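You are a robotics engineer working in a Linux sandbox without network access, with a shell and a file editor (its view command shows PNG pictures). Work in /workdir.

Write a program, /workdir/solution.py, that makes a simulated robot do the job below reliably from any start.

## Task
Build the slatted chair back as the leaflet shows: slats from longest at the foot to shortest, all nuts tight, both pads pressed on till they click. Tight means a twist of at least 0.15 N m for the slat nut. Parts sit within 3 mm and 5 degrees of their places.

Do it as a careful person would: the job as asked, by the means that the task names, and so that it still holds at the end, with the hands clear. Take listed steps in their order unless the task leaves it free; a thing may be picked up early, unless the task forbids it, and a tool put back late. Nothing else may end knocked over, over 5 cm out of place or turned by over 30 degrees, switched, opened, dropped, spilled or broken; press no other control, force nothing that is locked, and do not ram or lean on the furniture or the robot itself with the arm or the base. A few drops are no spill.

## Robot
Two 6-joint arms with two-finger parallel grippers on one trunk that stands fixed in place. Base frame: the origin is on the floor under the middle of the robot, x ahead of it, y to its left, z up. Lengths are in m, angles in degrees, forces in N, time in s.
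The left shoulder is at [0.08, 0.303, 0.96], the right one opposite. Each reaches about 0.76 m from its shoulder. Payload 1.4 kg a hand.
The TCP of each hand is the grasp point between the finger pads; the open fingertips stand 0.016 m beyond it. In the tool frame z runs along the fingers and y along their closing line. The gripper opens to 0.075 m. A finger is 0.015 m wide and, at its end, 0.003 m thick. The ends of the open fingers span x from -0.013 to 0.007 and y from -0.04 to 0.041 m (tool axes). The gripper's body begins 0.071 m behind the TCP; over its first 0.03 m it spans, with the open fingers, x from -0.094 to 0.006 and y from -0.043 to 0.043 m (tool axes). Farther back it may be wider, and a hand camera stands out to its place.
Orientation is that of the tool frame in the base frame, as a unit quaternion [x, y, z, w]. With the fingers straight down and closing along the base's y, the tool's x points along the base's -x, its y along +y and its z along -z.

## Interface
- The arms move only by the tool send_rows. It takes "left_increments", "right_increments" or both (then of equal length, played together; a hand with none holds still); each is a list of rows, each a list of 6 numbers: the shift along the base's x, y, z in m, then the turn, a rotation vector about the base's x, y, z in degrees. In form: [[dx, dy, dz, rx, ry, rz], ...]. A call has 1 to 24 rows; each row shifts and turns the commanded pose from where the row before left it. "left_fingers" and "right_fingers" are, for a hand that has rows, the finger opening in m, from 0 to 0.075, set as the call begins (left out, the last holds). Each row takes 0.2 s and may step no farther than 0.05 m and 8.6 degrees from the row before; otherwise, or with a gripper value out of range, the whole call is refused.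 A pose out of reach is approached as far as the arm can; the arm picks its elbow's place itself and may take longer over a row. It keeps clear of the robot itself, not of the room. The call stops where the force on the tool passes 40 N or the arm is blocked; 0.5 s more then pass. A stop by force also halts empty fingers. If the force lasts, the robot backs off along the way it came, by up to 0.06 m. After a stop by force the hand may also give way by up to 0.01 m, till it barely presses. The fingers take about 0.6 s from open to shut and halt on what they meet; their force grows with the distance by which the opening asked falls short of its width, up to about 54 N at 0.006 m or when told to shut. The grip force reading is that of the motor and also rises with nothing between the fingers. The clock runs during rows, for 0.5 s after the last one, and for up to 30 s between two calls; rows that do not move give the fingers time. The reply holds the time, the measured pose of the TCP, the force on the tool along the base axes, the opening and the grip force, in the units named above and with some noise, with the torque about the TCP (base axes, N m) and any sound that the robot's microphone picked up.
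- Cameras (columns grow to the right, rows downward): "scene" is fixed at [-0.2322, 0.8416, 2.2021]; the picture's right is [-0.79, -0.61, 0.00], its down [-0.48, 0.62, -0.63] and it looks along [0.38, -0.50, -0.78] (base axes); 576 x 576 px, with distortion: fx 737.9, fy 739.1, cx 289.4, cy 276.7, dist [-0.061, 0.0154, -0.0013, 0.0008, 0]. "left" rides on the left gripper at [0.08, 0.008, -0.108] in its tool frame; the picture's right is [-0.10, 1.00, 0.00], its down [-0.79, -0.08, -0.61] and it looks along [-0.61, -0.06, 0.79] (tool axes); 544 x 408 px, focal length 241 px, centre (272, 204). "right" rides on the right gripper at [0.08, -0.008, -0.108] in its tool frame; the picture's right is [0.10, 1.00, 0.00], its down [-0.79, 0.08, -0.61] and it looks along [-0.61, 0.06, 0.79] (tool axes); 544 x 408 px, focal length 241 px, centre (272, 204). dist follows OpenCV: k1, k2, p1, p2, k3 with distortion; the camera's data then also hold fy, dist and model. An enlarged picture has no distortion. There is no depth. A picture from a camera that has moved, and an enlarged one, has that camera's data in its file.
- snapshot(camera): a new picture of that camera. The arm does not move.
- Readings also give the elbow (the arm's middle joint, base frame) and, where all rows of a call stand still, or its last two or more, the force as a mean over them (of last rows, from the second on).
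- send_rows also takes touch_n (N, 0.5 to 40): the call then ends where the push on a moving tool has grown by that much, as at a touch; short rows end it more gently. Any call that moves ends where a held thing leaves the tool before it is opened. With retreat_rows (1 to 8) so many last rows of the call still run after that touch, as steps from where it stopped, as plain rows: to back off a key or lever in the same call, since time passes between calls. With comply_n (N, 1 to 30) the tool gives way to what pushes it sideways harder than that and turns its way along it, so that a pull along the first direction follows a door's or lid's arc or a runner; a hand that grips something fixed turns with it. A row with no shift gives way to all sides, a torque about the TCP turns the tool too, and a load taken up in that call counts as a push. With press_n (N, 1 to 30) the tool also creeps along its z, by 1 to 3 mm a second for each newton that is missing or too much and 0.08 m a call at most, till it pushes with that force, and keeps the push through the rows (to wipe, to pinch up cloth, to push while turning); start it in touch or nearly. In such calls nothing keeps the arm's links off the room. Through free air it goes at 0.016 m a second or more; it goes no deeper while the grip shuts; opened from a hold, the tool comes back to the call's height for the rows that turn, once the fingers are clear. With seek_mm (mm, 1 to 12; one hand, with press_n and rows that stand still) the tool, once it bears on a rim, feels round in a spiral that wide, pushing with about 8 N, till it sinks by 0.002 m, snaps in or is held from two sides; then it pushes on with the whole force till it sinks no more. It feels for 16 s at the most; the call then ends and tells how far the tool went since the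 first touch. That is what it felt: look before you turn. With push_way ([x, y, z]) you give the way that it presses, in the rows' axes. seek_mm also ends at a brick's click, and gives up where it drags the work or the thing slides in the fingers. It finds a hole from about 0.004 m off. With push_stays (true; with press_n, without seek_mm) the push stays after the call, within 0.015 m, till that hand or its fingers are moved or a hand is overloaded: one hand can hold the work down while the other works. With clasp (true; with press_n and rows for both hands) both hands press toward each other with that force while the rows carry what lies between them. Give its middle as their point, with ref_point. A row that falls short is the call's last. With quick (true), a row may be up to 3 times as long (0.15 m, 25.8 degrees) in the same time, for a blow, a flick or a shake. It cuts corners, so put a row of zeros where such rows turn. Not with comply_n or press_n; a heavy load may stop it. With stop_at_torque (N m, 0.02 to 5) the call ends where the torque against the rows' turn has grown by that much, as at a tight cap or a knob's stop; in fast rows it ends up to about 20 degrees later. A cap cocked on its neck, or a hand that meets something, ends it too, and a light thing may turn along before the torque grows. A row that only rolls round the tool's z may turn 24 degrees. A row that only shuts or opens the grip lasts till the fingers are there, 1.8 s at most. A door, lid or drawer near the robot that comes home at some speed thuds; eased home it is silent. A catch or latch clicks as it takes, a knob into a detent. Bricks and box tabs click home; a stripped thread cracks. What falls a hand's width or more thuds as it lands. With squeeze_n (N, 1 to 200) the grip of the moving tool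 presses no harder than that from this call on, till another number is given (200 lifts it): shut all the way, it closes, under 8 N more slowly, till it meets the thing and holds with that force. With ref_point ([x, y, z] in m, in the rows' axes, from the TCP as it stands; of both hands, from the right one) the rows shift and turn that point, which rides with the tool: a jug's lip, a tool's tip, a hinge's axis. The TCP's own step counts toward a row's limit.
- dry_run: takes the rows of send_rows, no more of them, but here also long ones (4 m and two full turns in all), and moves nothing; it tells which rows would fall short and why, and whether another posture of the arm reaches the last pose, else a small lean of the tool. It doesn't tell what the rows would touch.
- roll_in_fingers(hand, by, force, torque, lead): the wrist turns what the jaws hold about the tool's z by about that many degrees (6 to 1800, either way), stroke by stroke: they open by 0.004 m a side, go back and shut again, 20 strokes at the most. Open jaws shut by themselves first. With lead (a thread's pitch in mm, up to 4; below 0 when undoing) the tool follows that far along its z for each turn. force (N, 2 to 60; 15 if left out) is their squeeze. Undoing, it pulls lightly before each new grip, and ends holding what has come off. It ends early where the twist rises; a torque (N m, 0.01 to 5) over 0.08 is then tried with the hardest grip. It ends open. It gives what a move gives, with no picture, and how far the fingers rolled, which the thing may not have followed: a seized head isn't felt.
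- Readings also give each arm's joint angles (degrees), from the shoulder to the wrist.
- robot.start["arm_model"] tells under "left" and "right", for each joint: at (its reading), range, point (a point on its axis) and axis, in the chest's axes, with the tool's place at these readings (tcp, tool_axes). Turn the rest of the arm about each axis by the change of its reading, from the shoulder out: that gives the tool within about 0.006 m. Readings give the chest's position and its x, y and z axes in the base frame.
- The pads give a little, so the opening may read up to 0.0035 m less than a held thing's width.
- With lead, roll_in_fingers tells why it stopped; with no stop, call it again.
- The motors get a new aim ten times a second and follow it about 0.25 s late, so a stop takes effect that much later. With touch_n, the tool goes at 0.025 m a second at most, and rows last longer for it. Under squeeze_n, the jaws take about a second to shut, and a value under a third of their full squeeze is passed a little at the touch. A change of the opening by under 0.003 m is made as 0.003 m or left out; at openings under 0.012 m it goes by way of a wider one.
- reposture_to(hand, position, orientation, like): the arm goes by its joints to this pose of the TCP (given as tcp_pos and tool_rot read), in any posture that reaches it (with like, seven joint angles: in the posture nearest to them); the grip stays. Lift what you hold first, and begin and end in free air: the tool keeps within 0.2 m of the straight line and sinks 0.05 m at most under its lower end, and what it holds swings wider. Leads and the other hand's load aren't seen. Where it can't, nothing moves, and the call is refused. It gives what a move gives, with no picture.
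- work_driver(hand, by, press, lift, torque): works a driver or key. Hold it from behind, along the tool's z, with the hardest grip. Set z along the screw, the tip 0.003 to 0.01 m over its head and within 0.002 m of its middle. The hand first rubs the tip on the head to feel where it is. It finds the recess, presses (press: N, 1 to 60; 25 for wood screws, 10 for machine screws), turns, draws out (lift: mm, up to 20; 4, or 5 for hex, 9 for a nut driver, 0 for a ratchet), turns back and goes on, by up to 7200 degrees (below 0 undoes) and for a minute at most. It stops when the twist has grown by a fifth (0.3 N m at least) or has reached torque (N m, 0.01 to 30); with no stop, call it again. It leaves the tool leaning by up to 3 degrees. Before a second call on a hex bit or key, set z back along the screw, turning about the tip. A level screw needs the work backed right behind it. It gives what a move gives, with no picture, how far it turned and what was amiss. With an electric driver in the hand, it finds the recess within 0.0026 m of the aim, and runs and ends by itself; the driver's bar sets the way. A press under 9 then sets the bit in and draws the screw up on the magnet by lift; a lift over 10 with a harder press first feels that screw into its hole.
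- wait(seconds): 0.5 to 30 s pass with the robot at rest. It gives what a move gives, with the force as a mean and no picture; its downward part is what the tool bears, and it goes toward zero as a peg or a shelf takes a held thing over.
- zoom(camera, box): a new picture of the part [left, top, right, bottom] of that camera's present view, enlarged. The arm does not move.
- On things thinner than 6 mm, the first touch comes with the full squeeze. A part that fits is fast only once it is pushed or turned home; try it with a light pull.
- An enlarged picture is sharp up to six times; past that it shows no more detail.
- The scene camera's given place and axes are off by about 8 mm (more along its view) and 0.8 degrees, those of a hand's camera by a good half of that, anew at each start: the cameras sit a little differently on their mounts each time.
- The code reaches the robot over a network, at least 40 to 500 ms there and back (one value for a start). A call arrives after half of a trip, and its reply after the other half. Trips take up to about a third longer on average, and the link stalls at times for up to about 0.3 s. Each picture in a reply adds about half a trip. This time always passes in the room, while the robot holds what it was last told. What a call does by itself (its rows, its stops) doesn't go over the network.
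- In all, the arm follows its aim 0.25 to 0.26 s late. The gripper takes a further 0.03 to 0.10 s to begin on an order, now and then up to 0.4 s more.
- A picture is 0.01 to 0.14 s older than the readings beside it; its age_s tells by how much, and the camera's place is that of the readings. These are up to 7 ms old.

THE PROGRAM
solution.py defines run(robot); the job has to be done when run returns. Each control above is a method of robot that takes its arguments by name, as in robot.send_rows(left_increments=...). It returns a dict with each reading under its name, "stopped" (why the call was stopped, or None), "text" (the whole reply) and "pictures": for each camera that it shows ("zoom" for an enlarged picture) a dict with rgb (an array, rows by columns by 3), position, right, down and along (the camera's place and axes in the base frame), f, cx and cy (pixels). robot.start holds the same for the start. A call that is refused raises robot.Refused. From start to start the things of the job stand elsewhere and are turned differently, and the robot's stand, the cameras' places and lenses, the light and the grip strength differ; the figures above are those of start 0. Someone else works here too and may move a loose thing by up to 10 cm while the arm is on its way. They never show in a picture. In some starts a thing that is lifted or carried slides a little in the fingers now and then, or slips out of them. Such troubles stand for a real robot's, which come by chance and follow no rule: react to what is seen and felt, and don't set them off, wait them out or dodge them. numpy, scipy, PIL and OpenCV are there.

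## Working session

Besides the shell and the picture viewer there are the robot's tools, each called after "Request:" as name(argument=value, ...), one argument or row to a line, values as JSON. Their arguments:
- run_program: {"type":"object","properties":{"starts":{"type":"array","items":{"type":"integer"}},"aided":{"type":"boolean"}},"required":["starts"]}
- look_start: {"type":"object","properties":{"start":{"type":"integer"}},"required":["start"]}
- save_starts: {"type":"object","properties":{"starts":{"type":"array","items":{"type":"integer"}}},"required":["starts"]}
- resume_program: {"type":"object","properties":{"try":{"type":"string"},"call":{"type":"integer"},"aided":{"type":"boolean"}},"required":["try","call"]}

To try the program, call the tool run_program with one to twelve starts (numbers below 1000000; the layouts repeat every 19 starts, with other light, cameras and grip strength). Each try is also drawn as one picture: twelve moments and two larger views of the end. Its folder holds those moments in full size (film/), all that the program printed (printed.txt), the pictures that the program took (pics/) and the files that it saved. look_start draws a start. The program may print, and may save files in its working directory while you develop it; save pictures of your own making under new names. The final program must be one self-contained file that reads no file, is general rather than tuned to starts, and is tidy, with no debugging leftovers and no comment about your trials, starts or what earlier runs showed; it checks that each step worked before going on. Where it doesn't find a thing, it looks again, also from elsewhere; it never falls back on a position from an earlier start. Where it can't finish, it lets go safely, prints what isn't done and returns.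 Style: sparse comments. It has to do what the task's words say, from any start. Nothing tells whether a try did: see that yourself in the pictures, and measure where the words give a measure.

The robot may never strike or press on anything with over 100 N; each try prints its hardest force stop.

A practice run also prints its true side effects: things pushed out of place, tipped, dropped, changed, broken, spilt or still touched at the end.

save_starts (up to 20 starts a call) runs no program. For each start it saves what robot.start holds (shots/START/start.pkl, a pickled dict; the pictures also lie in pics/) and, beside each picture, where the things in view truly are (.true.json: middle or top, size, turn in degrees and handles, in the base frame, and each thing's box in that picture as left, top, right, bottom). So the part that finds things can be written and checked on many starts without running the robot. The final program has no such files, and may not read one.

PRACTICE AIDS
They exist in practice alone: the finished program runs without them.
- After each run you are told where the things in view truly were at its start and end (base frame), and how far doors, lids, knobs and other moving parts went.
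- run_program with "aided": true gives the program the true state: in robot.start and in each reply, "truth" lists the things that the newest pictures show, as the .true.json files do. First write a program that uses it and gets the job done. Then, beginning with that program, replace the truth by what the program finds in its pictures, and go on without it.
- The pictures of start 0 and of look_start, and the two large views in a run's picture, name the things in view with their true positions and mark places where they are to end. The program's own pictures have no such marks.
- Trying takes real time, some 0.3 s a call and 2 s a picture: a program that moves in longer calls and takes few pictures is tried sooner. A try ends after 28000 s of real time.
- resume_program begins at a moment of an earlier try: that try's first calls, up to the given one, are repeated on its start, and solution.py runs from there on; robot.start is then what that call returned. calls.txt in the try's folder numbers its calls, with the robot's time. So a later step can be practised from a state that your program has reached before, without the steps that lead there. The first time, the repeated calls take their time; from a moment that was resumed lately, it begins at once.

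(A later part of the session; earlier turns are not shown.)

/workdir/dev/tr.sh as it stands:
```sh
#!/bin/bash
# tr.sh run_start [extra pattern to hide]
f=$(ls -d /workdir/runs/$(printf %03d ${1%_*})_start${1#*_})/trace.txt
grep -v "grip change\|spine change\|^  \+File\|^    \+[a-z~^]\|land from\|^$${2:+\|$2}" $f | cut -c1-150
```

Request:
run_program(
  starts=[58,59,62,64,65,73,75,61,68,70,74,66],
  aided=true,
)

```text
start 58: the program ran to its end; ended at 2902 s after 1962 calls; force stops 0; side effects: none; picture: runs/043_start58/film.png
truly, at the start (base frame, m): backrest spine middle [0.325, 0.001, 0.764], turned -92.0 degrees; rubber buffer middle [0.233, -0.436, 0.746], turned -80.0 degrees; extra long slat middle [0.325, 0.234, 0.778], turned -90.0 degrees; rubber buffer middle [0.239, -0.327, 0.746], turned 45.0 degrees; long slat middle [0.325, 0.444, 0.774], turned -90.0 degrees; rubber buffer middle [0.34, -0.405, 0.755], turned -128.0 degrees; medium slat middle [0.325, 0.374, 0.772], turned -90.0 degrees; rubber buffer middle [0.227, -0.218, 0.746], turned 89.0 degrees; short slat middle [0.325, 0.304, 0.769], turned -90.0 degrees; slat nut middle [0.388, -0.24, 0.762], turned -90.0 degrees; slat nut middle [0.388, -0.304, 0.762], turned -90.0 degrees; slat nut middle [0.388, -0.368, 0.762], turned -90.0 degrees; slat nut middle [0.38, -0.458, 0.756], turned -121.0 degrees; lumbar pad middle [0.462, -0.276, 0.763], turned 0.0 degrees; lumbar pad middle [0.462, -0.396, 0.763], turned 0.0 degrees; buffer board middle [0.4, -0.336, 0.751], turned -90.0 degrees
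truly, at the end (base frame, m): backrest spine middle [0.32, 0.0, 0.764], turned -92.0 degrees; extra long slat middle [0.323, 0.089, 0.785], turned -91.0 degrees; rubber buffer middle [0.318, -0.072, 0.762], turned 89.0 degrees; long slat middle [0.32, 0.009, 0.781], turned -91.0 degrees; rubber buffer middle [0.32, 0.009, 0.762], turned -91.0 degrees; medium slat middle [0.319, -0.071, 0.779], turned -92.0 degrees; rubber buffer middle [0.316, -0.151, 0.762], turned 86.0 degrees; short slat middle [0.316, -0.151, 0.776], turned -94.0 degrees; slat nut middle [0.318, -0.071, 0.783], turned -46.0 degrees; slat nut middle [0.316, -0.151, 0.783], turned -45.0 degrees; slat nut middle [0.32, 0.009, 0.783], turned -45.0 degrees; slat nut middle [0.322, 0.089, 0.783], turned -46.0 degrees; lumbar pad middle [0.248, 0.09, 0.803], turned -93.0 degrees; lumbar pad middle [0.398, 0.088, 0.803], turned 90.0 degrees; slat board middle [0.325, 0.339, 0.753], turned -90.0 degrees; buffer board middle [0.399, -0.335, 0.751], turned -90.0 degrees
Trying again: the right arm was stopped on its way.

start 59: the program ran to its end; ended at 2935 s after 1858 calls; force stops 0; side effects: none; picture: runs/043_start59/film.png
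truly, at the start (base frame, m): backrest spine middle [0.466, 0.069, 0.764], turned -90.0 degrees; rubber buffer middle [0.381, -0.166, 0.746], turned 170.0 degrees; extra long slat middle [0.466, 0.304, 0.778], turned -90.0 degrees; rubber buffer middle [0.379, -0.327, 0.746], turned -31.0 degrees; long slat middle [0.466, 0.514, 0.774], turned -90.0 degrees; rubber buffer middle [0.437, -0.223, 0.755], turned -124.0 degrees; medium slat middle [0.466, 0.444, 0.772], turned -90.0 degrees; rubber buffer middle [0.466, -0.361, 0.755], turned -90.0 degrees; short slat middle [0.466, 0.374, 0.769], turned -90.0 degrees; slat nut middle [0.529, -0.169, 0.762], turned -90.0 degrees; slat nut middle [0.529, -0.233, 0.762], turned -90.0 degrees; slat nut middle [0.529, -0.297, 0.762], turned -90.0 degrees; slat nut middle [0.506, -0.401, 0.749], turned 179.0 degrees; lumbar pad middle [0.615, -0.197, 0.763], turned 27.0 degrees; lumbar pad middle [0.603, -0.325, 0.763], turned 0.0 degrees; slat board middle [0.466, 0.409, 0.753], turned -90.0 degrees
truly, at the end (base frame, m): backrest spine middle [0.334, 0.064, 0.764], turned -90.0 degrees; rubber buffer middle [0.334, -0.008, 0.762], turned -90.0 degrees; extra long slat middle [0.334, 0.152, 0.785], turned -91.0 degrees; rubber buffer middle [0.334, 0.152, 0.762], turned 90.0 degrees; long slat middle [0.334, 0.073, 0.781], turned -93.0 degrees; rubber buffer middle [0.334, -0.087, 0.762], turned -93.0 degrees; medium slat middle [0.334, -0.008, 0.779], turned -90.0 degrees; rubber buffer middle [0.334, 0.073, 0.762], turned -92.0 degrees; short slat middle [0.334, -0.087, 0.776], turned -93.0 degrees; slat nut middle [0.334, 0.073, 0.783], turned -90.0 degrees; slat nut middle [0.334, -0.007, 0.783], turned -41.0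 degrees; slat nut middle [0.334, 0.153, 0.783], turned -44.0 degrees; slat nut middle [0.334, -0.087, 0.783], turned -45.0 degrees; lumbar pad middle [0.409, 0.151, 0.803], turned 89.0 degrees; lumbar pad middle [0.259, 0.154, 0.803], turned 89.0 degrees; slat board middle [0.466, 0.409, 0.753], turned -90.0 degrees
Trying again: the buffer does not go on.

start 62: the program ran to its end; ended at 2441 s after 1767 calls; force stops 0; side effects: none; picture: runs/043_start62/film.png
truly, at the start (base frame, m): backrest spine middle [0.464, 0.07, 0.764], turned -94.0 degrees; rubber buffer middle [0.388, -0.152, 0.746], turned -86.0 degrees; extra long slat middle [0.466, 0.304, 0.778], turned -90.0 degrees; rubber buffer middle [0.466, -0.233, 0.755], turned -90.0 degrees; long slat middle [0.466, 0.514, 0.774], turned -90.0 degrees; rubber buffer middle [0.478, -0.33, 0.755], turned 88.0 degrees; medium slat middle [0.466, 0.444, 0.772], turned -90.0 degrees; rubber buffer middle [0.367, -0.216, 0.746], turned -134.0 degrees; short slat middle [0.466, 0.374, 0.769], turned -90.0 degrees; slat nut middle [0.529, -0.169, 0.762], turned -90.0 degrees; slat nut middle [0.529, -0.233, 0.762], turned -90.0 degrees; slat nut middle [0.529, -0.297, 0.762], turned -90.0 degrees; slat nut middle [0.529, -0.361, 0.762], turned -90.0 degrees; lumbar pad middle [0.603, -0.205, 0.763], turned 0.0 degrees; lumbar pad middle [0.603, -0.325, 0.763], turned 0.0 degrees; slat board middle [0.466, 0.409, 0.753], turned -90.0 degrees
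truly, at the end (base frame, m): backrest spine middle [0.339, 0.062, 0.764], turned -93.0 degrees; extra long slat middle [0.345, 0.15, 0.785], turned -93.0 degrees; rubber buffer middle [0.336, -0.009, 0.762], turned -93.0 degrees; long slat middle [0.34, 0.071, 0.781], turned -93.0 degrees; medium slat middle [0.335, -0.009, 0.779], turned -93.0 degrees; rubber buffer middle [0.331, -0.089, 0.762], turned -95.0 degrees; short slat middle [0.331, -0.089, 0.776], turned -93.0 degrees; slat nut middle [0.34, 0.071, 0.783], turned -48.0 degrees; slat nut middle [0.344, 0.151, 0.783], turned -63.0 degrees; slat nut middle [0.335, -0.009, 0.783], turned -49.0 degrees; slat nut middle [0.331, -0.089, 0.783], turned -3.0 degrees; lumbar pad middle [0.42, 0.147, 0.803], turned -93.0 degrees; lumbar pad middle [0.27, 0.154, 0.803], turned 87.0 degrees; slat board middle [0.466, 0.409, 0.753], turned -90.0 degrees; buffer board middle [0.541, -0.265, 0.751], turned -90.0 degrees
Trying again: the left arm was stopped on its way.
Trying again: the left arm was stopped on its way.
Trying again: the short slat does not sit on its seat.
Trying again: the short slat does not go on.

start 64: the program ran to its end; ended at 3097 s after 1728 calls; force stops 0; side effects: none; picture: runs/043_start64/film.png
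truly, at the start (base frame, m): backrest spine middle [0.358, 0.11, 0.764], turned -94.0 degrees; rubber buffer middle [0.36, -0.216, 0.755], turned -167.0 degrees; extra long slat middle [0.36, 0.34, 0.778], turned -90.0 degrees; rubber buffer middle [0.266, -0.237, 0.746], turned -170.0 degrees; long slat middle [0.36, 0.55, 0.774], turned -90.0 degrees; rubber buffer middle [0.3, -0.166, 0.746], turned 155.0 degrees; medium slat middle [0.36, 0.48, 0.772], turned -90.0 degrees; rubber buffer middle [0.36, -0.326, 0.755], turned -90.0 degrees; short slat middle [0.36, 0.41, 0.769], turned -90.0 degrees; slat nut middle [0.423, -0.134, 0.762], turned -90.0 degrees; slat nut middle [0.406, -0.185, 0.756], turned -141.0 degrees; slat nut middle [0.423, -0.262, 0.762], turned -90.0 degrees; slat nut middle [0.423, -0.326, 0.762], turned -90.0 degrees; lumbar pad middle [0.497, -0.17, 0.763], turned 0.0 degrees; lumbar pad middle [0.497, -0.29, 0.763], turned 0.0 degrees; buffer board middle [0.435, -0.23, 0.751], turned -90.0 degrees
truly, at the end (base frame, m): backrest spine middle [0.356, 0.109, 0.764], turned -94.0 degrees; extra long slat middle [0.363, 0.197, 0.785], turned -94.0 degrees; rubber buffer middle [0.344, -0.042, 0.762], turned -95.0 degrees; long slat middle [0.356, 0.118, 0.781], turned -97.0 degrees; rubber buffer middle [0.356, 0.118, 0.762], turned -97.0 degrees; medium slat middle [0.351, 0.038, 0.779], turned -94.0 degrees; rubber buffer middle [0.35, 0.038, 0.762], turned -94.0 degrees; short slat middle [0.344, -0.041, 0.776], turned -94.0 degrees; slat nut middle [0.35, 0.038, 0.783], turned -49.0 degrees; slat nut middle [0.344, -0.042, 0.783], turned -49.0 degrees; slat nut middle [0.356, 0.118, 0.783], turned -51.0 degrees; slat nut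 middle [0.363, 0.198, 0.783], turned -5.0 degrees; lumbar pad middle [0.438, 0.191, 0.803], turned 85.0 degrees; lumbar pad middle [0.288, 0.203, 0.803], turned -94.0 degrees; slat board middle [0.36, 0.444, 0.753], turned -90.0 degrees; buffer board middle [0.435, -0.23, 0.751], turned -90.0 degrees
Trying again: the fingers did not close on the buffer.
Trying again: the fingers do not get down beside the nut.

start 65: the program ran to its end; ended at 3046 s after 1686 calls; force stops 0; side effects: none; picture: runs/043_start65/film.png
truly, at the start (base frame, m): backrest spine middle [0.466, -0.001, 0.764], turned -90.0 degrees; rubber buffer middle [0.384, -0.369, 0.746], turned -140.0 degrees; extra long slat middle [0.466, 0.234, 0.778], turned -90.0 degrees; rubber buffer middle [0.387, -0.224, 0.746], turned -52.0 degrees; long slat middle [0.466, 0.444, 0.774], turned -90.0 degrees; rubber buffer middle [0.367, -0.302, 0.746], turned 42.0 degrees; medium slat middle [0.466, 0.374, 0.772], turned -90.0 degrees; rubber buffer middle [0.405, -0.436, 0.746], turned 47.0 degrees; short slat middle [0.466, 0.304, 0.769], turned -90.0 degrees; slat nut middle [0.529, -0.24, 0.762], turned -90.0 degrees; slat nut middle [0.529, -0.304, 0.762], turned -90.0 degrees; slat nut middle [0.529, -0.368, 0.762], turned -90.0 degrees; slat nut middle [0.529, -0.432, 0.762], turned -90.0 degrees; lumbar pad middle [0.603, -0.276, 0.763], turned 0.0 degrees; lumbar pad middle [0.603, -0.396, 0.763], turned 0.0 degrees; slat board middle [0.466, 0.339, 0.753], turned -90.0 degrees
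truly, at the end (base frame, m): backrest spine middle [0.341, 0.0, 0.764], turned -92.0 degrees; rubber buffer middle [0.336, -0.152, 0.762], turned -92.0 degrees; extra long slat middle [0.345, 0.088, 0.785], turned -91.0 degrees; rubber buffer middle [0.345, 0.088, 0.762], turned -92.0 degrees; long slat middle [0.342, 0.008, 0.781], turned -94.0 degrees; rubber buffer middle [0.339, -0.072, 0.762], turned 88.0 degrees; medium slat middle [0.339, -0.071, 0.779], turned -92.0 degrees; rubber buffer middle [0.342, 0.008, 0.762], turned 86.0 degrees; short slat middle [0.336, -0.151, 0.776], turned -92.0 degrees; slat nut middle [0.344, 0.088, 0.783], turned -46.0 degrees; slat nut middle [0.336, -0.152, 0.783], turned 178.0 degrees; slat nut middle [0.339, -0.072, 0.783], turned -47.0 degrees; slat nut middle [0.342, 0.008, 0.783], turned -47.0 degrees; lumbar pad middle [0.42, 0.087, 0.803], turned 91.0 degrees; lumbar pad middle [0.27, 0.09, 0.803], turned -93.0 degrees; slat board middle [0.466, 0.339, 0.753], turned -90.0 degrees
Trying again: the fingers did not close on the pad.

start 73: the program ran to its end; ended at 2235 s after 1635 calls; force stops 0; side effects: none; picture: runs/043_start73/film.png
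truly, at the start (base frame, m): backrest spine middle [0.466, 0.069, 0.764], turned -90.0 degrees; rubber buffer middle [0.368, -0.223, 0.746], turned -120.0 degrees; extra long slat middle [0.466, 0.304, 0.778], turned -90.0 degrees; rubber buffer middle [0.384, -0.315, 0.746], turned 93.0 degrees; long slat middle [0.466, 0.514, 0.774], turned -90.0 degrees; rubber buffer middle [0.477, -0.196, 0.755], turned 38.0 degrees; medium slat middle [0.466, 0.444, 0.772], turned -90.0 degrees; rubber buffer middle [0.446, -0.346, 0.755], turned 52.0 degrees; short slat middle [0.466, 0.374, 0.769], turned -90.0 degrees; slat nut middle [0.529, -0.169, 0.762], turned -90.0 degrees; slat nut middle [0.529, -0.233, 0.762], turned -90.0 degrees; slat nut middle [0.529, -0.297, 0.762], turned -90.0 degrees; slat nut middle [0.529, -0.361, 0.762], turned -90.0 degrees; lumbar pad middle [0.603, -0.205, 0.763], turned 0.0 degrees; lumbar pad middle [0.603, -0.325, 0.763], turned 0.0 degrees; slat board middle [0.466, 0.409, 0.753], turned -90.0 degrees
truly, at the end (base frame, m): backrest spine middle [0.356, 0.063, 0.764], turned -91.0 degrees; rubber buffer middle [0.354, -0.089, 0.762], turned -91.0 degrees; extra long slat middle [0.358, 0.151, 0.785], turned -91.0 degrees; long slat middle [0.356, 0.071, 0.781], turned -91.0 degrees; rubber buffer middle [0.356, -0.009, 0.762], turned 89.0 degrees; medium slat middle [0.355, -0.008, 0.779], turned -91.0 degrees; rubber buffer middle [0.356, 0.071, 0.762], turned 89.0 degrees; short slat middle [0.355, -0.088, 0.776], turned -91.0 degrees; slat nut middle [0.358, 0.151, 0.783], turned -91.0 degrees; slat nut middle [0.356, 0.071, 0.783], turned -47.0 degrees; slat nut middle [0.355, -0.009, 0.783], turned -59.0 degrees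; slat nut middle [0.354, -0.089, 0.783], turned -89.0 degrees; lumbar pad middle [0.433, 0.15, 0.803], turned -91.0 degrees; lumbar pad middle [0.283, 0.152, 0.803], turned 89.0 degrees; slat board middle [0.466, 0.409, 0.753], turned -90.0 degrees

start 75: the program ran to its end; ended at 2203 s after 1013 calls; force stops 0; side effects: none; picture: runs/043_start75/film.png
truly, at the start (base frame, m): backrest spine middle [0.466, -0.001, 0.764], turned -90.0 degrees; rubber buffer middle [0.366, -0.258, 0.746], turned 112.0 degrees; extra long slat middle [0.466, 0.234, 0.778], turned -90.0 degrees; rubber buffer middle [0.449, -0.279, 0.755], turned 180.0 degrees; long slat middle [0.466, 0.444, 0.774], turned -90.0 degrees; rubber buffer middle [0.385, -0.365, 0.746], turned 61.0 degrees; medium slat middle [0.466, 0.374, 0.772], turned -90.0 degrees; rubber buffer middle [0.46, -0.393, 0.755], turned 135.0 degrees; short slat middle [0.466, 0.304, 0.769], turned -90.0 degrees; slat nut middle [0.529, -0.24, 0.762], turned -90.0 degrees; slat nut middle [0.529, -0.304, 0.762], turned -90.0 degrees; slat nut middle [0.515, -0.358, 0.757], turned 72.0 degrees; slat nut middle [0.485, -0.455, 0.756], turned 89.0 degrees; lumbar pad middle [0.603, -0.276, 0.763], turned 0.0 degrees; lumbar pad middle [0.603, -0.396, 0.763], turned 0.0 degrees; buffer board middle [0.541, -0.336, 0.751], turned -90.0 degrees
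truly, at the end (base frame, m): extra long slat middle [0.351, 0.087, 0.785], turned -93.0 degrees; long slat middle [0.349, 0.05, 0.775], turned 87.0 degrees; medium slat middle [0.348, -0.073, 0.779], turned -91.0 degrees; short slat middle [0.346, -0.154, 0.776], turned -91.0 degrees; slat nut middle [0.485, -0.455, 0.756], turned 89.0 degrees; lumbar pad middle [0.603, -0.276, 0.763], turned 0.0 degrees; lumbar pad middle [0.603, -0.396, 0.763], turned 0.0 degrees; slat board middle [0.466, 0.338, 0.753], turned -90.0 degrees; buffer board middle [0.541, -0.336, 0.751], turned -90.0 degrees
Trying again: the long slat does not sit on its seat.
Trying again: no long slat is to be seen within reach.
Trying again: no long slat is to be seen within reach.
Trying again: no long slat is to be seen within reach.
Trying again: no long slat is to be seen within reach.
Trying again: no long slat is to be seen within reach.
Trying again: no long slat is to be seen within reach.
FAILED Trouble('it went wrong too often')

start 61: the program ran to its end; ended at 2784 s after 1665 calls; force stops 0; side effects: none; picture: runs/043_start61/film.png
truly, at the start (base frame, m): backrest spine middle [0.36, 0.034, 0.764], turned -90.0 degrees; rubber buffer middle [0.309, -0.245, 0.751], turned 125.0 degrees; extra long slat middle [0.36, 0.269, 0.778], turned -90.0 degrees; rubber buffer middle [0.283, -0.31, 0.746], turned 104.0 degrees; long slat middle [0.36, 0.479, 0.774], turned -90.0 degrees; rubber buffer middle [0.273, -0.183, 0.746], turned -9.0 degrees; medium slat middle [0.36, 0.409, 0.772], turned -90.0 degrees; rubber buffer middle [0.298, -0.395, 0.746], turned -17.0 degrees; short slat middle [0.36, 0.339, 0.769], turned -90.0 degrees; slat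 nut middle [0.423, -0.205, 0.762], turned -90.0 degrees; slat nut middle [0.423, -0.269, 0.762], turned -90.0 degrees; slat nut middle [0.423, -0.333, 0.762], turned -90.0 degrees; slat nut middle [0.39, -0.421, 0.756], turned -102.0 degrees; lumbar pad middle [0.497, -0.241, 0.763], turned 0.0 degrees; lumbar pad middle [0.497, -0.361, 0.763], turned 0.0 degrees; buffer board middle [0.435, -0.301, 0.751], turned -90.0 degrees
truly, at the end (base frame, m): backrest spine middle [0.345, 0.032, 0.764], turned -90.0 degrees; rubber buffer middle [0.345, -0.04, 0.762], turned 89.0 degrees; extra long slat middle [0.345, 0.12, 0.785], turned -89.0 degrees; long slat middle [0.345, 0.041, 0.781], turned -90.0 degrees; rubber buffer middle [0.344, -0.12, 0.762], turned -91.0 degrees; medium slat middle [0.345, -0.039, 0.779], turned -90.0 degrees; rubber buffer middle [0.345, 0.04, 0.762], turned 90.0 degrees; short slat middle [0.344, -0.119, 0.776], turned -92.0 degrees; slat nut middle [0.345, 0.12, 0.783], turned -92.0 degrees; slat nut middle [0.344, -0.04, 0.783], turned -43.0 degrees; slat nut middle [0.344, -0.12, 0.783], turned -43.0 degrees; slat nut middle [0.345, 0.04, 0.783], turned -44.0 degrees; lumbar pad middle [0.42, 0.121, 0.803], turned -88.0 degrees; lumbar pad middle [0.27, 0.119, 0.803], turned 89.0 degrees; slat board middle [0.36, 0.374, 0.753], turned -90.0 degrees; buffer board middle [0.435, -0.301, 0.751], turned -90.0 degrees

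start 68: the program ran to its end; ended at 3613 s after 2203 calls; force stops 0; side effects: none; picture: runs/043_start68/film.png
truly, at the start (base frame, m): backrest spine middle [0.466, 0.069, 0.764], turned -90.0 degrees; rubber buffer middle [0.376, -0.217, 0.746], turned -149.0 degrees; extra long slat middle [0.466, 0.304, 0.778], turned -90.0 degrees; rubber buffer middle [0.496, -0.348, 0.755], turned 95.0 degrees; long slat middle [0.466, 0.514, 0.774], turned -90.0 degrees; rubber buffer middle [0.411, -0.279, 0.746], turned -144.0 degrees; medium slat middle [0.466, 0.444, 0.772], turned -90.0 degrees; rubber buffer middle [0.374, -0.341, 0.746], turned -107.0 degrees; short slat middle [0.466, 0.374, 0.769], turned -90.0 degrees; slat nut middle [0.529, -0.169, 0.762], turned -90.0 degrees; slat nut middle [0.529, -0.233, 0.762], turned -90.0 degrees; slat nut middle [0.529, -0.297, 0.762], turned -90.0 degrees; slat nut middle [0.458, -0.408, 0.752], turned 132.0 degrees; lumbar pad middle [0.603, -0.205, 0.763], turned 0.0 degrees; lumbar pad middle [0.603, -0.325, 0.763], turned 0.0 degrees; slat board middle [0.466, 0.409, 0.753], turned -90.0 degrees
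truly, at the end (base frame, m): backrest spine middle [0.378, 0.076, 0.764], turned -86.0 degrees; rubber buffer middle [0.388, -0.075, 0.762], turned -88.0 degrees; extra long slat middle [0.371, 0.164, 0.785], turned -87.0 degrees; long slat middle [0.377, 0.084, 0.781], turned -86.0 degrees; medium slat middle [0.383, 0.005, 0.779], turned -87.0 degrees; rubber buffer middle [0.382, 0.005, 0.762], turned -86.0 degrees; short slat middle [0.388, -0.075, 0.776], turned -88.0 degrees; slat nut middle [0.377, 0.085, 0.783], turned -39.0 degrees; slat nut middle [0.372, 0.165, 0.783], turned -56.0 degrees; slat nut middle [0.382, 0.005, 0.783], turned -41.0 degrees; slat nut middle [0.388, -0.075, 0.783], turned 99.0 degrees; lumbar pad middle [0.447, 0.168, 0.802], turned 93.0 degrees; lumbar pad middle [0.603, -0.325, 0.763], turned 0.0 degrees; slat board middle [0.466, 0.409, 0.753], turned -90.0 degrees; buffer board middle [0.541, -0.265, 0.751], turned -90.0 degrees
Trying again: the pad is not where it was.
Trying again: the pad is not where it was.
Trying again: no pad is to be seen within reach.
Trying again: the pad is not where it was.
Trying again: the pad is not where it was.
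Trying again: the pad is not where it was.
Trying again: the pad is not where it was.
Trying again: the pad is not where it was.
Trying again: the pad is not where it was.
Trying again: the pad is not where it was.
FAILED Trouble('it went wrong too often')

start 70: the program ran to its end; ended at 2401 s after 1681 calls; force stops 0; side effects: none; picture: runs/043_start70/film.png
truly, at the start (base frame, m): backrest spine middle [0.395, -0.001, 0.764], turned -90.0 degrees; rubber buffer middle [0.301, -0.223, 0.746], turned 164.0 degrees; extra long slat middle [0.395, 0.234, 0.778], turned -90.0 degrees; rubber buffer middle [0.356, -0.29, 0.753], turned 132.0 degrees; long slat middle [0.395, 0.444, 0.774], turned -90.0 degrees; rubber buffer middle [0.297, -0.422, 0.746], turned 150.0 degrees; medium slat middle [0.395, 0.374, 0.772], turned -90.0 degrees; rubber buffer middle [0.348, -0.355, 0.751], turned -66.0 degrees; short slat middle [0.395, 0.304, 0.769], turned -90.0 degrees; slat nut middle [0.458, -0.24, 0.762], turned -90.0 degrees; slat nut middle [0.458, -0.304, 0.762], turned -90.0 degrees; slat nut middle [0.458, -0.368, 0.762], turned -90.0 degrees; slat nut middle [0.458, -0.432, 0.762], turned -90.0 degrees; lumbar pad middle [0.532, -0.276, 0.763], turned 0.0 degrees; lumbar pad middle [0.532, -0.396, 0.763], turned 0.0 degrees; buffer board middle [0.47, -0.336, 0.751], turned -90.0 degrees
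truly, at the end (base frame, m): backrest spine middle [0.333, -0.002, 0.764], turned -90.0 degrees; extra long slat middle [0.333, 0.086, 0.785], turned -89.0 degrees; rubber buffer middle [0.334, -0.153, 0.762], turned 88.0 degrees; long slat middle [0.333, 0.006, 0.781], turned -90.0 degrees; rubber buffer middle [0.333, 0.006, 0.762], turned -90.0 degrees; medium slat middle [0.333, -0.074, 0.779], turned -92.0 degrees; rubber buffer middle [0.334, -0.074, 0.762], turned -92.0 degrees; short slat middle [0.334, -0.153, 0.776], turned -93.0 degrees; slat nut middle [0.334, -0.154, 0.783], turned -42.0 degrees; slat nut middle [0.333, 0.006, 0.783], turned -45.0 degrees; slat nut middle [0.333, -0.074, 0.783], turned -45.0 degrees; slat nut middle [0.333, 0.086, 0.783], turned -45.0 degrees; lumbar pad middle [0.258, 0.085, 0.803], turned 89.0 degrees; slat board middle [0.395, 0.339, 0.753], turned -90.0 degrees; buffer board middle [0.469, -0.336, 0.751], turned -90.0 degrees

start 74: the program ran to its end; ended at 2135 s after 1630 calls; force stops 0; side effects: none; picture: runs/043_start74/film.png
truly, at the start (base frame, m): backrest spine middle [0.431, -0.037, 0.764], turned -90.0 degrees; rubber buffer middle [0.383, -0.37, 0.751], turned -39.0 degrees; extra long slat middle [0.431, 0.198, 0.778], turned -90.0 degrees; rubber buffer middle [0.373, -0.286, 0.746], turned -142.0 degrees; long slat middle [0.431, 0.408, 0.774], turned -90.0 degrees; rubber buffer middle [0.352, -0.438, 0.746], turned 54.0 degrees; medium slat middle [0.431, 0.338, 0.772], turned -90.0 degrees; rubber buffer middle [0.431, -0.467, 0.755], turned -90.0 degrees; short slat middle [0.431, 0.268, 0.769], turned -90.0 degrees; slat nut middle [0.494, -0.275,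 0.762], turned -90.0 degrees; slat nut middle [0.494, -0.339, 0.762], turned -90.0 degrees; slat nut middle [0.494, -0.403, 0.762], turned -90.0 degrees; slat nut middle [0.494, -0.467, 0.762], turned -90.0 degrees; lumbar pad middle [0.568, -0.311, 0.763], turned 0.0 degrees; lumbar pad middle [0.568, -0.431, 0.763], turned 0.0 degrees; slat board middle [0.431, 0.303, 0.753], turned -90.0 degrees
truly, at the end (base frame, m): backrest spine middle [0.346, -0.037, 0.764], turned -90.0 degrees; extra long slat middle [0.347, 0.052, 0.785], turned -91.0 degrees; rubber buffer middle [0.345, -0.189, 0.762], turned -91.0 degrees; long slat middle [0.346, -0.028, 0.781], turned -90.0 degrees; rubber buffer middle [0.345, -0.109, 0.762], turned 89.0 degrees; medium slat middle [0.346, -0.109, 0.779], turned -91.0 degrees; rubber buffer middle [0.346, -0.029, 0.762], turned -90.0 degrees; short slat middle [0.345, -0.188, 0.776], turned -90.0 degrees; slat nut middle [0.344, -0.188, 0.783], turned -90.0 degrees; slat nut middle [0.346, -0.028, 0.783], turned -44.0 degrees; slat nut middle [0.345, -0.108, 0.783], turned -46.0 degrees; slat nut middle [0.346, 0.052, 0.783], turned -44.0 degrees; lumbar pad middle [0.422, 0.05, 0.803], turned -90.0 degrees; lumbar pad middle [0.272, 0.053, 0.803], turned -91.0 degrees; buffer board middle [0.506, -0.371, 0.751], turned -90.0 degrees; slat board middle [0.431, 0.303, 0.753], turned -90.0 degrees
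Trying again: the pad slipped out of the right hand.

start 66: the program ran to its end; ended at 2606 s after 1632 calls; force stops 0; side effects: none; picture: runs/043_start66/film.png
truly, at the start (base frame, m): backrest spine middle [0.36, 0.105, 0.764], turned -90.0 degrees; rubber buffer middle [0.279, -0.117, 0.746], turned -47.0 degrees; extra long slat middle [0.36, 0.34, 0.778], turned -90.0 degrees; rubber buffer middle [0.269, -0.18, 0.746], turned -32.0 degrees; long slat middle [0.36, 0.55, 0.774], turned -90.0 degrees; rubber buffer middle [0.358, -0.328, 0.755], turned 25.0 degrees; medium slat middle [0.36, 0.48, 0.772], turned -90.0 degrees; rubber buffer middle [0.285, -0.28, 0.746], turned 167.0 degrees; short slat middle [0.36, 0.41, 0.769], turned -90.0 degrees; slat nut middle [0.422, -0.143, 0.762], turned -87.0 degrees; slat nut middle [0.426, -0.206, 0.762], turned -87.0 degrees; slat nut middle [0.43, -0.27, 0.762], turned -87.0 degrees; slat nut middle [0.434, -0.334, 0.762], turned -87.0 degrees; lumbar pad middle [0.498, -0.174, 0.763], turned 3.0 degrees; lumbar pad middle [0.505, -0.294, 0.763], turned 3.0 degrees; buffer board middle [0.44, -0.238, 0.751], turned -87.0 degrees
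truly, at the end (base frame, m): backrest spine middle [0.347, 0.101, 0.764], turned -91.0 degrees; rubber buffer middle [0.347, 0.11, 0.762], turned 88.0 degrees; extra long slat middle [0.349, 0.19, 0.785], turned -91.0 degrees; rubber buffer middle [0.344, -0.051, 0.762], turned -91.0 degrees; long slat middle [0.347, 0.11, 0.781], turned -91.0 degrees; rubber buffer middle [0.345, 0.03, 0.762], turned 88.0 degrees; medium slat middle [0.345, 0.03, 0.779], turned -93.0 degrees; short slat middle [0.344, -0.05, 0.776], turned -91.0 degrees; slat nut middle [0.345, 0.03, 0.783], turned -90.0 degrees; slat nut middle [0.347, 0.11, 0.783], turned -47.0 degrees; slat nut middle [0.344, -0.05, 0.783], turned -46.0 degrees; slat nut middle [0.348, 0.19, 0.783], turned -45.0 degrees; lumbar pad middle [0.424, 0.188, 0.803], turned 88.0 degrees; lumbar pad middle [0.274, 0.191, 0.803], turned -91.0 degrees; slat board middle [0.36, 0.445, 0.753], turned -90.0 degrees; buffer board middle [0.439, -0.237, 0.751], turned -87.0 degrees
```

```bash
cd /workdir; bash dev/tr.sh 43_68 "pushed\|sight" | awk '/===== pad 1/{p=1} p' | head -90
```

```text
1562 2044.7 ===== pad 1
1564 2048.9 look right [ 433.48 -259.85] from [ 279.41 -264.82 1022.94] yaw -0.3 slope 20.9
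1565 2048.9 recognise pad 0.85 n 177 [ 566.72 -207.    762.06] yaw 89.7 slope 0.6 moved [ 2.72 -3.    1.06 -0.54 -0.44 74.7 ]
1565 2048.9 plan [ 566.72 -207.    762.06] yaw 89.7 slope 0.6 cost 7.3 ('right', 'tool yaw -90 tilt 0 lean 1')
1568 2057.8 recognise pad none at [ 566.72 -207.    762.06] yaw 89.7 slope 0.6 best 0.45
1569 2057.8 recognise pad none at [ 612.   -348.    760.99] yaw 105.0 slope 0.0 best 0.54
1570 2057.8 recognise pad none at [ 616.   -204.    760.99] yaw 165.0 slope 0.0 best 0.51
1571 2057.8 recognise pad none at [ 612.   -244.    760.99] yaw 165.0 slope 0.0 best 0.50
1571 2057.8 TROUBLE in pick : the pad is not where it was
1571 2057.8 recover
1574 2070.9 ===== pad 1
1576 2076.1 look right [ 433.48 -259.85] from [ 279.79 -265.96 1023.02] yaw -0.6 slope 20.9
1577 2076.1 recognise pad 0.86 n 192 [ 564.75 -327.15  762.47] yaw -90.1 slope 0.6 moved [  4.75   0.85   1.48  -0.83  -0.02 164.94]
1577 2076.1 plan [ 564.75 -327.15  762.47] yaw -90.1 slope 0.6 cost 7.5 ('right', 'tool yaw 90 tilt 8 lean -1')
1580 2085.4 recognise pad none at [ 564.75 -327.15  762.47] yaw -90.1 slope 0.6 best 0.44
1581 2085.4 recognise pad none at [ 586.   -318.    760.99] yaw 90.0 slope 0.0 best 0.65
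1582 2085.4 recognise pad none at [ 586.   -178.    760.99] yaw 90.0 slope 0.0 best 0.62
1583 2085.4 recognise pad none at [ 248.   -180.    760.99] yaw 15.0 slope 0.0 best 0.64
1584 2085.4 recognise pad none at [ 264.   -224.    760.99] yaw 90.0 slope 0.0 best 0.60
1585 2085.4 recognise pad none at [ 594.   -234.    760.99] yaw 165.0 slope 0.0 best 0.53
1585 2085.4 TROUBLE in pick : the pad is not where it was
1585 2085.4 recover
1587 2102.3 ===== pad 1
1589 2107.5 look right [ 433.48 -259.85] from [ 279.08 -266.39 1022.11] yaw -0.1 slope 20.6
1590 2107.5 recognise pad none at [292.   -36.   760.99] yaw 0.0 slope 0.0 best 0.74
1591 2107.5 recognise pad 0.74 n 76 [347.35 -23.2  755.03] yaw -85.9 slope 20.5 moved [ -0.65  12.8   -5.96  15.89 -15.94 -84.91]
1591 2107.5 plan [347.35 -23.2  755.03] yaw -85.9 slope 20.5 cost inf None
1592 2107.5 recognise pad none at [298.49  21.22 786.59] yaw 150.0 slope 0.0 best 0.74
1593 2107.5 recognise pad none at [281.89 -54.4  786.59] yaw 0.0 slope 0.0 best 0.64
1596 2128.8 look left [310.  46.] from [277.58  40.15 970.58] yaw -0.1 slope 9.6
1597 2128.8 recognise pad 0.84 n 196 [ 570.71 -326.16  760.28] yaw 89.1 slope 1.0 moved [ 0.71 23.84 -0.72 -1.08  0.22 89.13]
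1598 2128.8 recognise pad none at [ 540.   -190.    760.99] yaw 60.0 slope 0.0 best 0.60
1601 2142.6 look right [ 570. -350.] from [ 530.01 -346.22  922.01] yaw -0.2 slope 19.8
1603 2146.8 look right [ 540. -190.] from [ 514.81 -158.96  922.79] yaw -44.8 slope 19.7
1607 2158.6 look left [372.  40.] from [339.1   35.63 971.04] yaw 0.3 slope 9.8
1610 2169.2 look right [ 363.48 -199.85] from [ 246.97 -215.32  965.87] yaw -0.4 slope 18.9
1611 2169.2 recognise pad none at [ 616.   -332.    760.99] yaw 90.0 slope 0.0 best 0.61
1612 2169.2 recognise pad none at [288.   -34.   760.99] yaw 0.0 slope 0.0 best 0.69
1613 2169.2 recognise pad none at [202.   -36.   760.99] yaw 120.0 slope 0.0 best 0.54
1614 2169.2 recognise pad none at [273.53 -51.3  786.59] yaw 0.0 slope 0.0 best 0.54
1616 2183.2 look right [ 533.48 -199.85] from [ 380.52 -205.63 1016.97] yaw 0.2 slope 19.5
1617 2183.2 recognise pad none at [356.    52.   760.99] yaw 0.0 slope 0.0 best 0.86
1618 2183.2 recognise pad none at [690.   220.   760.99] yaw 15.0 slope 0.0 best 0.58
1619 2183.2 recognise pad none at [348.84  31.24 786.59] yaw 0.0 slope 0.0 best 0.72
1622 2199.8 look left [690. 220.] from [ 503.27  228.37 1021.58] yaw 0.0 slope 20.0
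1624 2204.2 look right [ 363.48 -379.85] from [ 246.08 -391.17  972.12] yaw -2.0 slope 21.4
1625 2204.2 recognise pad 0.85 n 196 [ 566.89 -206.49  762.17] yaw -89.5 slope 0.7 moved [ 24.89   5.51   1.18  -0.82  -0.63 165.51]
1626 2204.2 recognise pad none at [ 300.   -108.    760.99] yaw 0.0 slope 0.0 best 0.62
1627 2204.2 recognise pad none at [376.   -30.   760.99] yaw 45.0 slope 0.0 best 0.70
1630 2219.2 look right [376. -30.] from [387.71 -39.42 919.47] yaw -44.5 slope 0.2
1632 2223.9 look right [ 533.48 -379.85] from [ 378.29 -367.17 1019.35] yaw -0.2 slope 19.3
1634 2228.9 look right [363.48 -19.85] from [258.38 -76.62 968.57] yaw -1.6 slope 20.8
1635 2228.9 recognise pad none at [ 626.   -342.    760.99] yaw 75.0 slope 0.0 best 0.59
1636 2228.9 recognise pad 0.84 n 190 [ 568.39 -206.01  762.21] yaw -90.1 slope 0.9 moved [-31.61  21.99   1.21  -0.94  -0.35 104.89]
1638 2240.1 look right [ 626. -342.] from [ 512.94 -333.35  968.74] yaw -0.1 slope 19.6
1640 2243.4 look right [ 600. -228.] from [ 526.99 -227.31  969.89] yaw 0.1 slope 19.5
1642 2248.0 look right [533.48 -19.85] from [ 387.67  -40.79 1015.81] yaw 0.3 slope 19.4
1643 2248.0 recognise pad none at [692.   206.   760.99] yaw 0.0 slope 0.0 best 0.64
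1646 2261.7 look left [363.48 160.15] from [ 219.92  178.47 1018.62] yaw 0.0 slope 19.6
1647 2261.7 recognise pad 0.85 n 194 [ 571.58 -204.51  759.17] yaw 89.2 slope 0.8 moved [  7.58 -18.51  -1.82  -0.85   0.1   89.18]
1648 2261.7 recognise pad 0.83 n 190 [ 571.77 -325.15  758.54] yaw 89.4 slope 0.8 moved [  7.77 -23.15  -2.45  -0.88   0.1   89.43]
1649 2261.7 recognise pad 0.71 n 106 [274.99  46.4  762.62] yaw 112.6 slope 34.3 moved [-13.01  12.4    1.63  22.94 -33.12 108.7 ]
1650 2261.7 recognise pad none at [304.   -46.   760.99] yaw 0.0 slope 0.0 best 0.65
1650 2261.7 plan [274.99  46.4  762.62] yaw 112.6 slope 34.3 cost inf None
1652 2273.5 look left [533.48 160.15] from [ 381.23  168.7  1019.54] yaw -0.2 slope 19.7
1653 2273.5 recognise pad none at [370.   122.   760.99] yaw 0.0 slope 0.0 best 0.66
1655 2280.2 look left [363.48 340.15] from [ 249.13  372.5  1023.93] yaw 1.4 slope 21.7
1656 2280.2 recognise pad 0.76 n 96 [346.21 679.38 765.24] yaw 173.3 slope 49.6 moved [ -5.79 -12.62   4.25  -3.77  73.01 157.84]
1657 2280.2 recognise pad 0.84 n 198 [ 571.02 -204.71  760.52] yaw 89.3 slope 0.7 moved [ 11.02 -18.71  -0.48  -0.37  -0.6  -15.67]
1658 2280.2 recognise pad 0.83 n 179 [ 570.54 -324.89  760.44] yaw -90.6 slope 0.6 moved [  4.54 -26.89  -0.56  -0.64  -0.05 104.39]
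1659 2280.2 recognise pad none at [284.   194.   760.99] yaw 0.0 slope 0.0 best 0.50
1660 2280.2 recognise pad none at [302.    30.   760.99] yaw 0.0 slope 0.0 best 0.66
1660 2280.2 plan [346.21 679.38 765.24] yaw 173.3 slope 49.6 cost inf None
1662 2295.4 look right [ 566. -298.] from [ 492.26 -297.8   969.8 ] yaw -0.2 slope 19.7
1664 2298.8 look left [533.48 340.15] from [ 379.47  331.01 1019.51] yaw 0.0 slope 19.7
1665 2298.8 recognise pad 0.73 n 89 [ 563.45 -195.64  759.85] yaw 151.2 slope 18.1 moved [-10.55 -13.64  -1.14   9.16  16.22  45.76]
1666 2298.8 recognise pad none at [454.   686.   760.99] yaw 0.0 slope 0.0 best 0.77
1667 2298.8 recognise pad none at [398.   126.   760.99] yaw 0.0 slope 0.0 best 0.60
1668 2298.8 recognise pad none at [388.   192.   760.99] yaw 0.0 slope 0.0 best 0.64
1670 2313.5 look left [454. 686.] from [391.16 649.84 923.08] yaw 0.4 slope 19.9
1671 2313.5 recognise pad none at [406.   720.   760.99] yaw 0.0 slope 0.0 best 0.61
1672 2313.5 recognise pad none at [406.   760.   760.99] yaw 0.0 slope 0.0 best 0.60
1674 2323.2 look left [363.48 520.15] from [259.21 512.61 974.46] yaw 1.0 slope 21.4
1675 2323.2 recognise pad 0.85 n 100 [ 571.92 -204.68  759.28] yaw -89.8 slope 0.3 moved [  9.92 -30.68  -1.71   0.41   0.19 150.16]
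1676 2323.2 recognise pad none at [310.   714.   760.99] yaw 90.0 slope 0.0 best 0.58
1677 2323.2 recognise pad none at [250.   710.   760.99] yaw 105.0 slope 0.0 best 0.65
1678 2323.2 recognise pad none at [294.   200.   760.99] yaw 0.0 slope 0.0 best 0.59
1679 2323.2 recognise pad none at [312.   770.   760.99] yaw 90.0 slope 0.0 best 0.59
1680 2323.2 recognise pad none at [350.   714.   760.99] yaw 90.0 slope 0.0 best 0.59
1681 2323.2 recognise pad none at [321.91 133.36 786.59] yaw 90.0 slope 0.0 best 0.67
```

```bash
cd /workdir; awk '/===== long slat/{p=1} p' runs/043_start75/trace.txt | grep -v "spine change" | cut -c1-150 | head -70; tail -5 runs/043_start70/trace.txt | cut -c1-150
```

```text
 301  599.6 ===== long slat
 303  605.2 look left [451.07 327.16] from [278.1  340.48 972.89] yaw 1.5 slope 22.2
 304  605.2 recognise long slat 0.74 n 491 [454.34 443.97 767.65] yaw -0.3 slope 0.7 moved [ 0.34 -1.03  0.12  0.49  0.55 -0.26]
 304  605.2 plan [454.34 443.97 767.65] yaw -0.3 slope 0.7 cost 0.6 ('left', 'tool yaw -0 tilt 0 lean 0')
 307  612.0 recognise long slat 0.80 n 304 [453.85 444.8  768.73] yaw -0.2 slope 0.7 moved [-0.49  0.83  1.08 -0.4   0.13  0.1 ]
 307  612.0 plan [453.85 444.8  768.73] yaw -0.2 slope 0.7 cost 0.4 ('left', 'tool yaw -0 tilt 0 lean 0')
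 309  617.6 pushed: miss [ 0.7  -1.29  2.26  0.28 -0.05 -0.18] force [-0.26  0.    1.01]
 309  617.6 land from [ 0.7  -1.29  2.26  0.28 -0.05 -0.18]
 311  620.8 landed    [ 0.29 -0.96  1.12  0.63  0.25 -0.29] pulses 1 [-2.93 -1.16  0.29]
 312  622.8 grasp left miss [ 0.39 -0.87  1.08  0.63  0.31 -0.29] width 39.4
 315  625.6 grip change [ 0.01 -0.35 -0.61  0.82 -0.53 -0.36] score 0.81
 315  625.6 insert left
 318  631.9 grip change [-0.7   0.05  0.97  0.4  -0.38  0.13] score 0.82
 318  631.9 sight: part at [-1.89 -3.86 59.42 -0.66 -0.62]
 321  639.7 pushed: miss [ 0.49 -1.48 -0.82 -0.04 -0.02 -0.09] force [0.15 0.03 0.24]
 323  639.7 grip change [ 0.1   0.04 -0.   -1.04  0.8   0.09] score 0.79
 323  639.7 sight: part at [0.58 0.53 2.74 1.34 0.32]
 323  639.7 land from [0.58 0.53 3.54 1.34 0.32 0.04]
 329  650.2 landed    [ 0.2   0.36 -2.49  1.36  0.66  0.08] pulses 5 [-1.08  1.   -0.3 ]
 330  652.6 pushed: miss [ 1.03 -0.13  2.46  0.32 -0.18  0.11] force [ 2.   -1.37  1.39]
 332  652.6 grip change [ 1.59 -0.01  0.63  0.79  0.67  0.01] score 0.79
 332  652.6 sight: part at [-1.38 -0.14 -7.74 -0.43  0.73]
 333  656.1 pushed: miss [-1.36  0.17  1.42 -0.27  0.66 -0.1 ] force [-0.53  0.79  4.81]
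 338  663.8 recognise long slat 0.85 n 169 [337.09   4.46 775.77] yaw -1.2 slope 0.5 moved [ 1.39  0.01 -0.53  0.14 -0.07  0.15]
 338  663.8 sits True [ 0.65  0.07  0.47  0.14 -0.07  0.15]
 338  663.8 ===== medium slat
 340  669.7 look left [451.07 327.16] from [279.4  340.04 968.89] yaw 1.6 slope 22.0
 341  669.7 recognise medium slat 0.76 n 336 [452.   373.59 768.48] yaw -0.3 slope 1.1 moved [-2.    0.59  0.95 -0.01  1.12 -0.3 ]
 341  669.7 plan [452.   373.59 768.48] yaw -0.3 slope 1.1 cost 1.2 ('left', 'tool yaw -0 tilt 0 lean -0')
 344  676.4 recognise medium slat 0.78 n 276 [453.89 373.46 768.9 ] yaw -0.4 slope 0.7 moved [ 1.89 -0.13  0.42 -0.07 -0.38 -0.1 ]
 344  676.4 plan [453.89 373.46 768.9 ] yaw -0.4 slope 0.7 cost 0.6 ('left', 'tool yaw -0 tilt 0 lean -0')
 346  682.0 pushed: miss [ 0.69  1.65  1.65 -0.03  0.1   0.22] force [0.18 0.18 0.79]
 346  682.0 land from [ 0.69  1.65  1.65 -0.03  0.1   0.22]
 348  685.2 landed    [-0.72  0.11 -1.06 -0.59  0.51  0.23] pulses 1 [-2.4  -0.3   0.43]
 349  686.9 grasp left miss [-0.17  0.1  -1.2  -0.67  0.64  0.24] width 39.4
 352  689.6 grip change [ 0.08 -0.19 -0.54 -0.3  -0.74 -0.06] score 0.82
 352  689.6 insert left
 355  696.0 grip change [-0.67  0.02  0.86  0.3  -0.62  0.15] score 0.81
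 355  696.0 sight: part at [ 0.82 -1.68 59.77 -0.35 -0.38]
 358  704.5 pushed: miss [-0.79 -0.04 -1.46  0.13 -0.05 -0.15] force [-0.7   0.58 -0.09]
 360  704.5 grip change [-0.07  0.01  0.22 -1.11  0.75  0.08] score 0.80
 360  704.5 sight: part at [-1.05  0.95  2.28  1.34  0.45]
 360  704.5 land from [-1.05  0.95  3.08  1.34  0.45 -0.38]
 369  718.4 landed    [-0.16  0.12 -1.49  1.36  0.29 -0.43] pulses 8 [-1.35  1.24 -0.19]
 370  721.1 pushed: miss [-0.05 -0.92  2.43  0.29 -0.29 -0.32] force [ 2.74 -3.    1.47]
 372  721.1 grip change [0.28 0.01 0.54 0.09 0.59 0.01] score 0.76
 372  721.1 sight: part at [-0.15 -0.02 -7.54  0.25  0.62]
 373  724.6 pushed: miss [-0.39 -0.08  2.82  0.18  0.38  0.23] force [ 2.5  -2.77  1.84]
 378  731.1 recognise medium slat 0.84 n 149 [333.59 -75.17 776.62] yaw -1.0 slope 0.3 moved [ 0.04  0.16 -0.36  0.42 -0.62  0.37]
 378  731.1 sits True [-0.14  0.17 -0.12  0.42 -0.62  0.37]
 378  731.1 ===== short slat
 380  738.0 look left [451.07 327.16] from [280.33 339.33 970.9 ] yaw 1.5 slope 21.6
 382  744.8 look left [438.92 307.61] from [441.02 316.47 918.06] yaw 90.2 slope 0.3
 383  744.8 recognise short slat 0.71 n 435 [450.7  304.88 767.51] yaw -0.6 slope 1.2 moved [-0.3   1.88 -0.03  1.22 -0.11 -0.6 ]
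 383  744.8 plan [450.7  304.88 767.51] yaw -0.6 slope 1.2 cost 3.0 ('left', 'tool yaw -1 tilt 21 lean 1')
 386  752.5 recognise short slat 0.75 n 297 [453.13 302.81 769.61] yaw -0.3 slope 0.6 moved [ 2.44 -2.07  2.1  -1.18  0.75  0.35]
 386  752.5 plan [453.13 302.81 769.61] yaw -0.3 slope 0.6 cost 2.7 ('left', 'tool yaw -0 tilt 21 lean 0')
 388  758.2 pushed: miss [ 0.26  0.38  0.02 -0.07 -0.06 -0.23] force [0.14 0.08 1.04]
 389  760.2 grasp left miss [ 0.41  0.33 -0.22 -0.07 -0.15 -0.16] width 39.199999999999996
 392  762.9 grip change [ 0.25 -0.26  1.91 -0.26  0.11 -0.07] score 0.83
 392  762.9 insert left
 395  769.5 grip change [ 0.06 -0.01  0.03  0.14 -0.06 -0.04] score 0.82
 395  769.5 sight: part at [ 1.26  0.33 61.82 -0.93  0.19]
 398  777.3 pushed: miss [ 0.    2.4  -1.27  0.2   0.19  0.02] force [-0.16  0.99  0.17]
 400  777.3 grip change [-0.1   0.03  0.04 -0.11 -0.09  0.01] score 0.82
 400  777.3 sight: part at [3.38 3.36 0.36 0.83 0.16]
 402  783.1 pushed: miss [ 0.47  2.06 -5.19  0.56  0.24  0.08] force [ 1.9  -2.92 -0.78]
 404  783.1 grip change [-0.05  0.01 -0.03 -0.39  0.02  0.15] score 0.82
 404  783.1 sight: part at [-0.98  2.47  0.52  1.09  0.32]
 406  788.9 pushed: miss [-1.61  2.89 -7.68  0.99  0.59  0.07] force [ 2.06 -3.4  -1.04]
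1668 2373.2 pressed right [-2.08 -4.43 19.76] clicks 0 deep 36
1670 2378.4 spine change [ 4.38 -1.17 -2.48  0.89 -0.02  0.41] score 0.83 n 165
1672 2382.6 pushed: miss [-1.56 -0.37  4.    0.09  0.2  -0.07] force [-0.6  -0.03  4.66]
1675 2385.7    ! ['heard: snap']
1675 2387.1 pressed left [-0.33  1.74 22.86] clicks 1 deep 34
```

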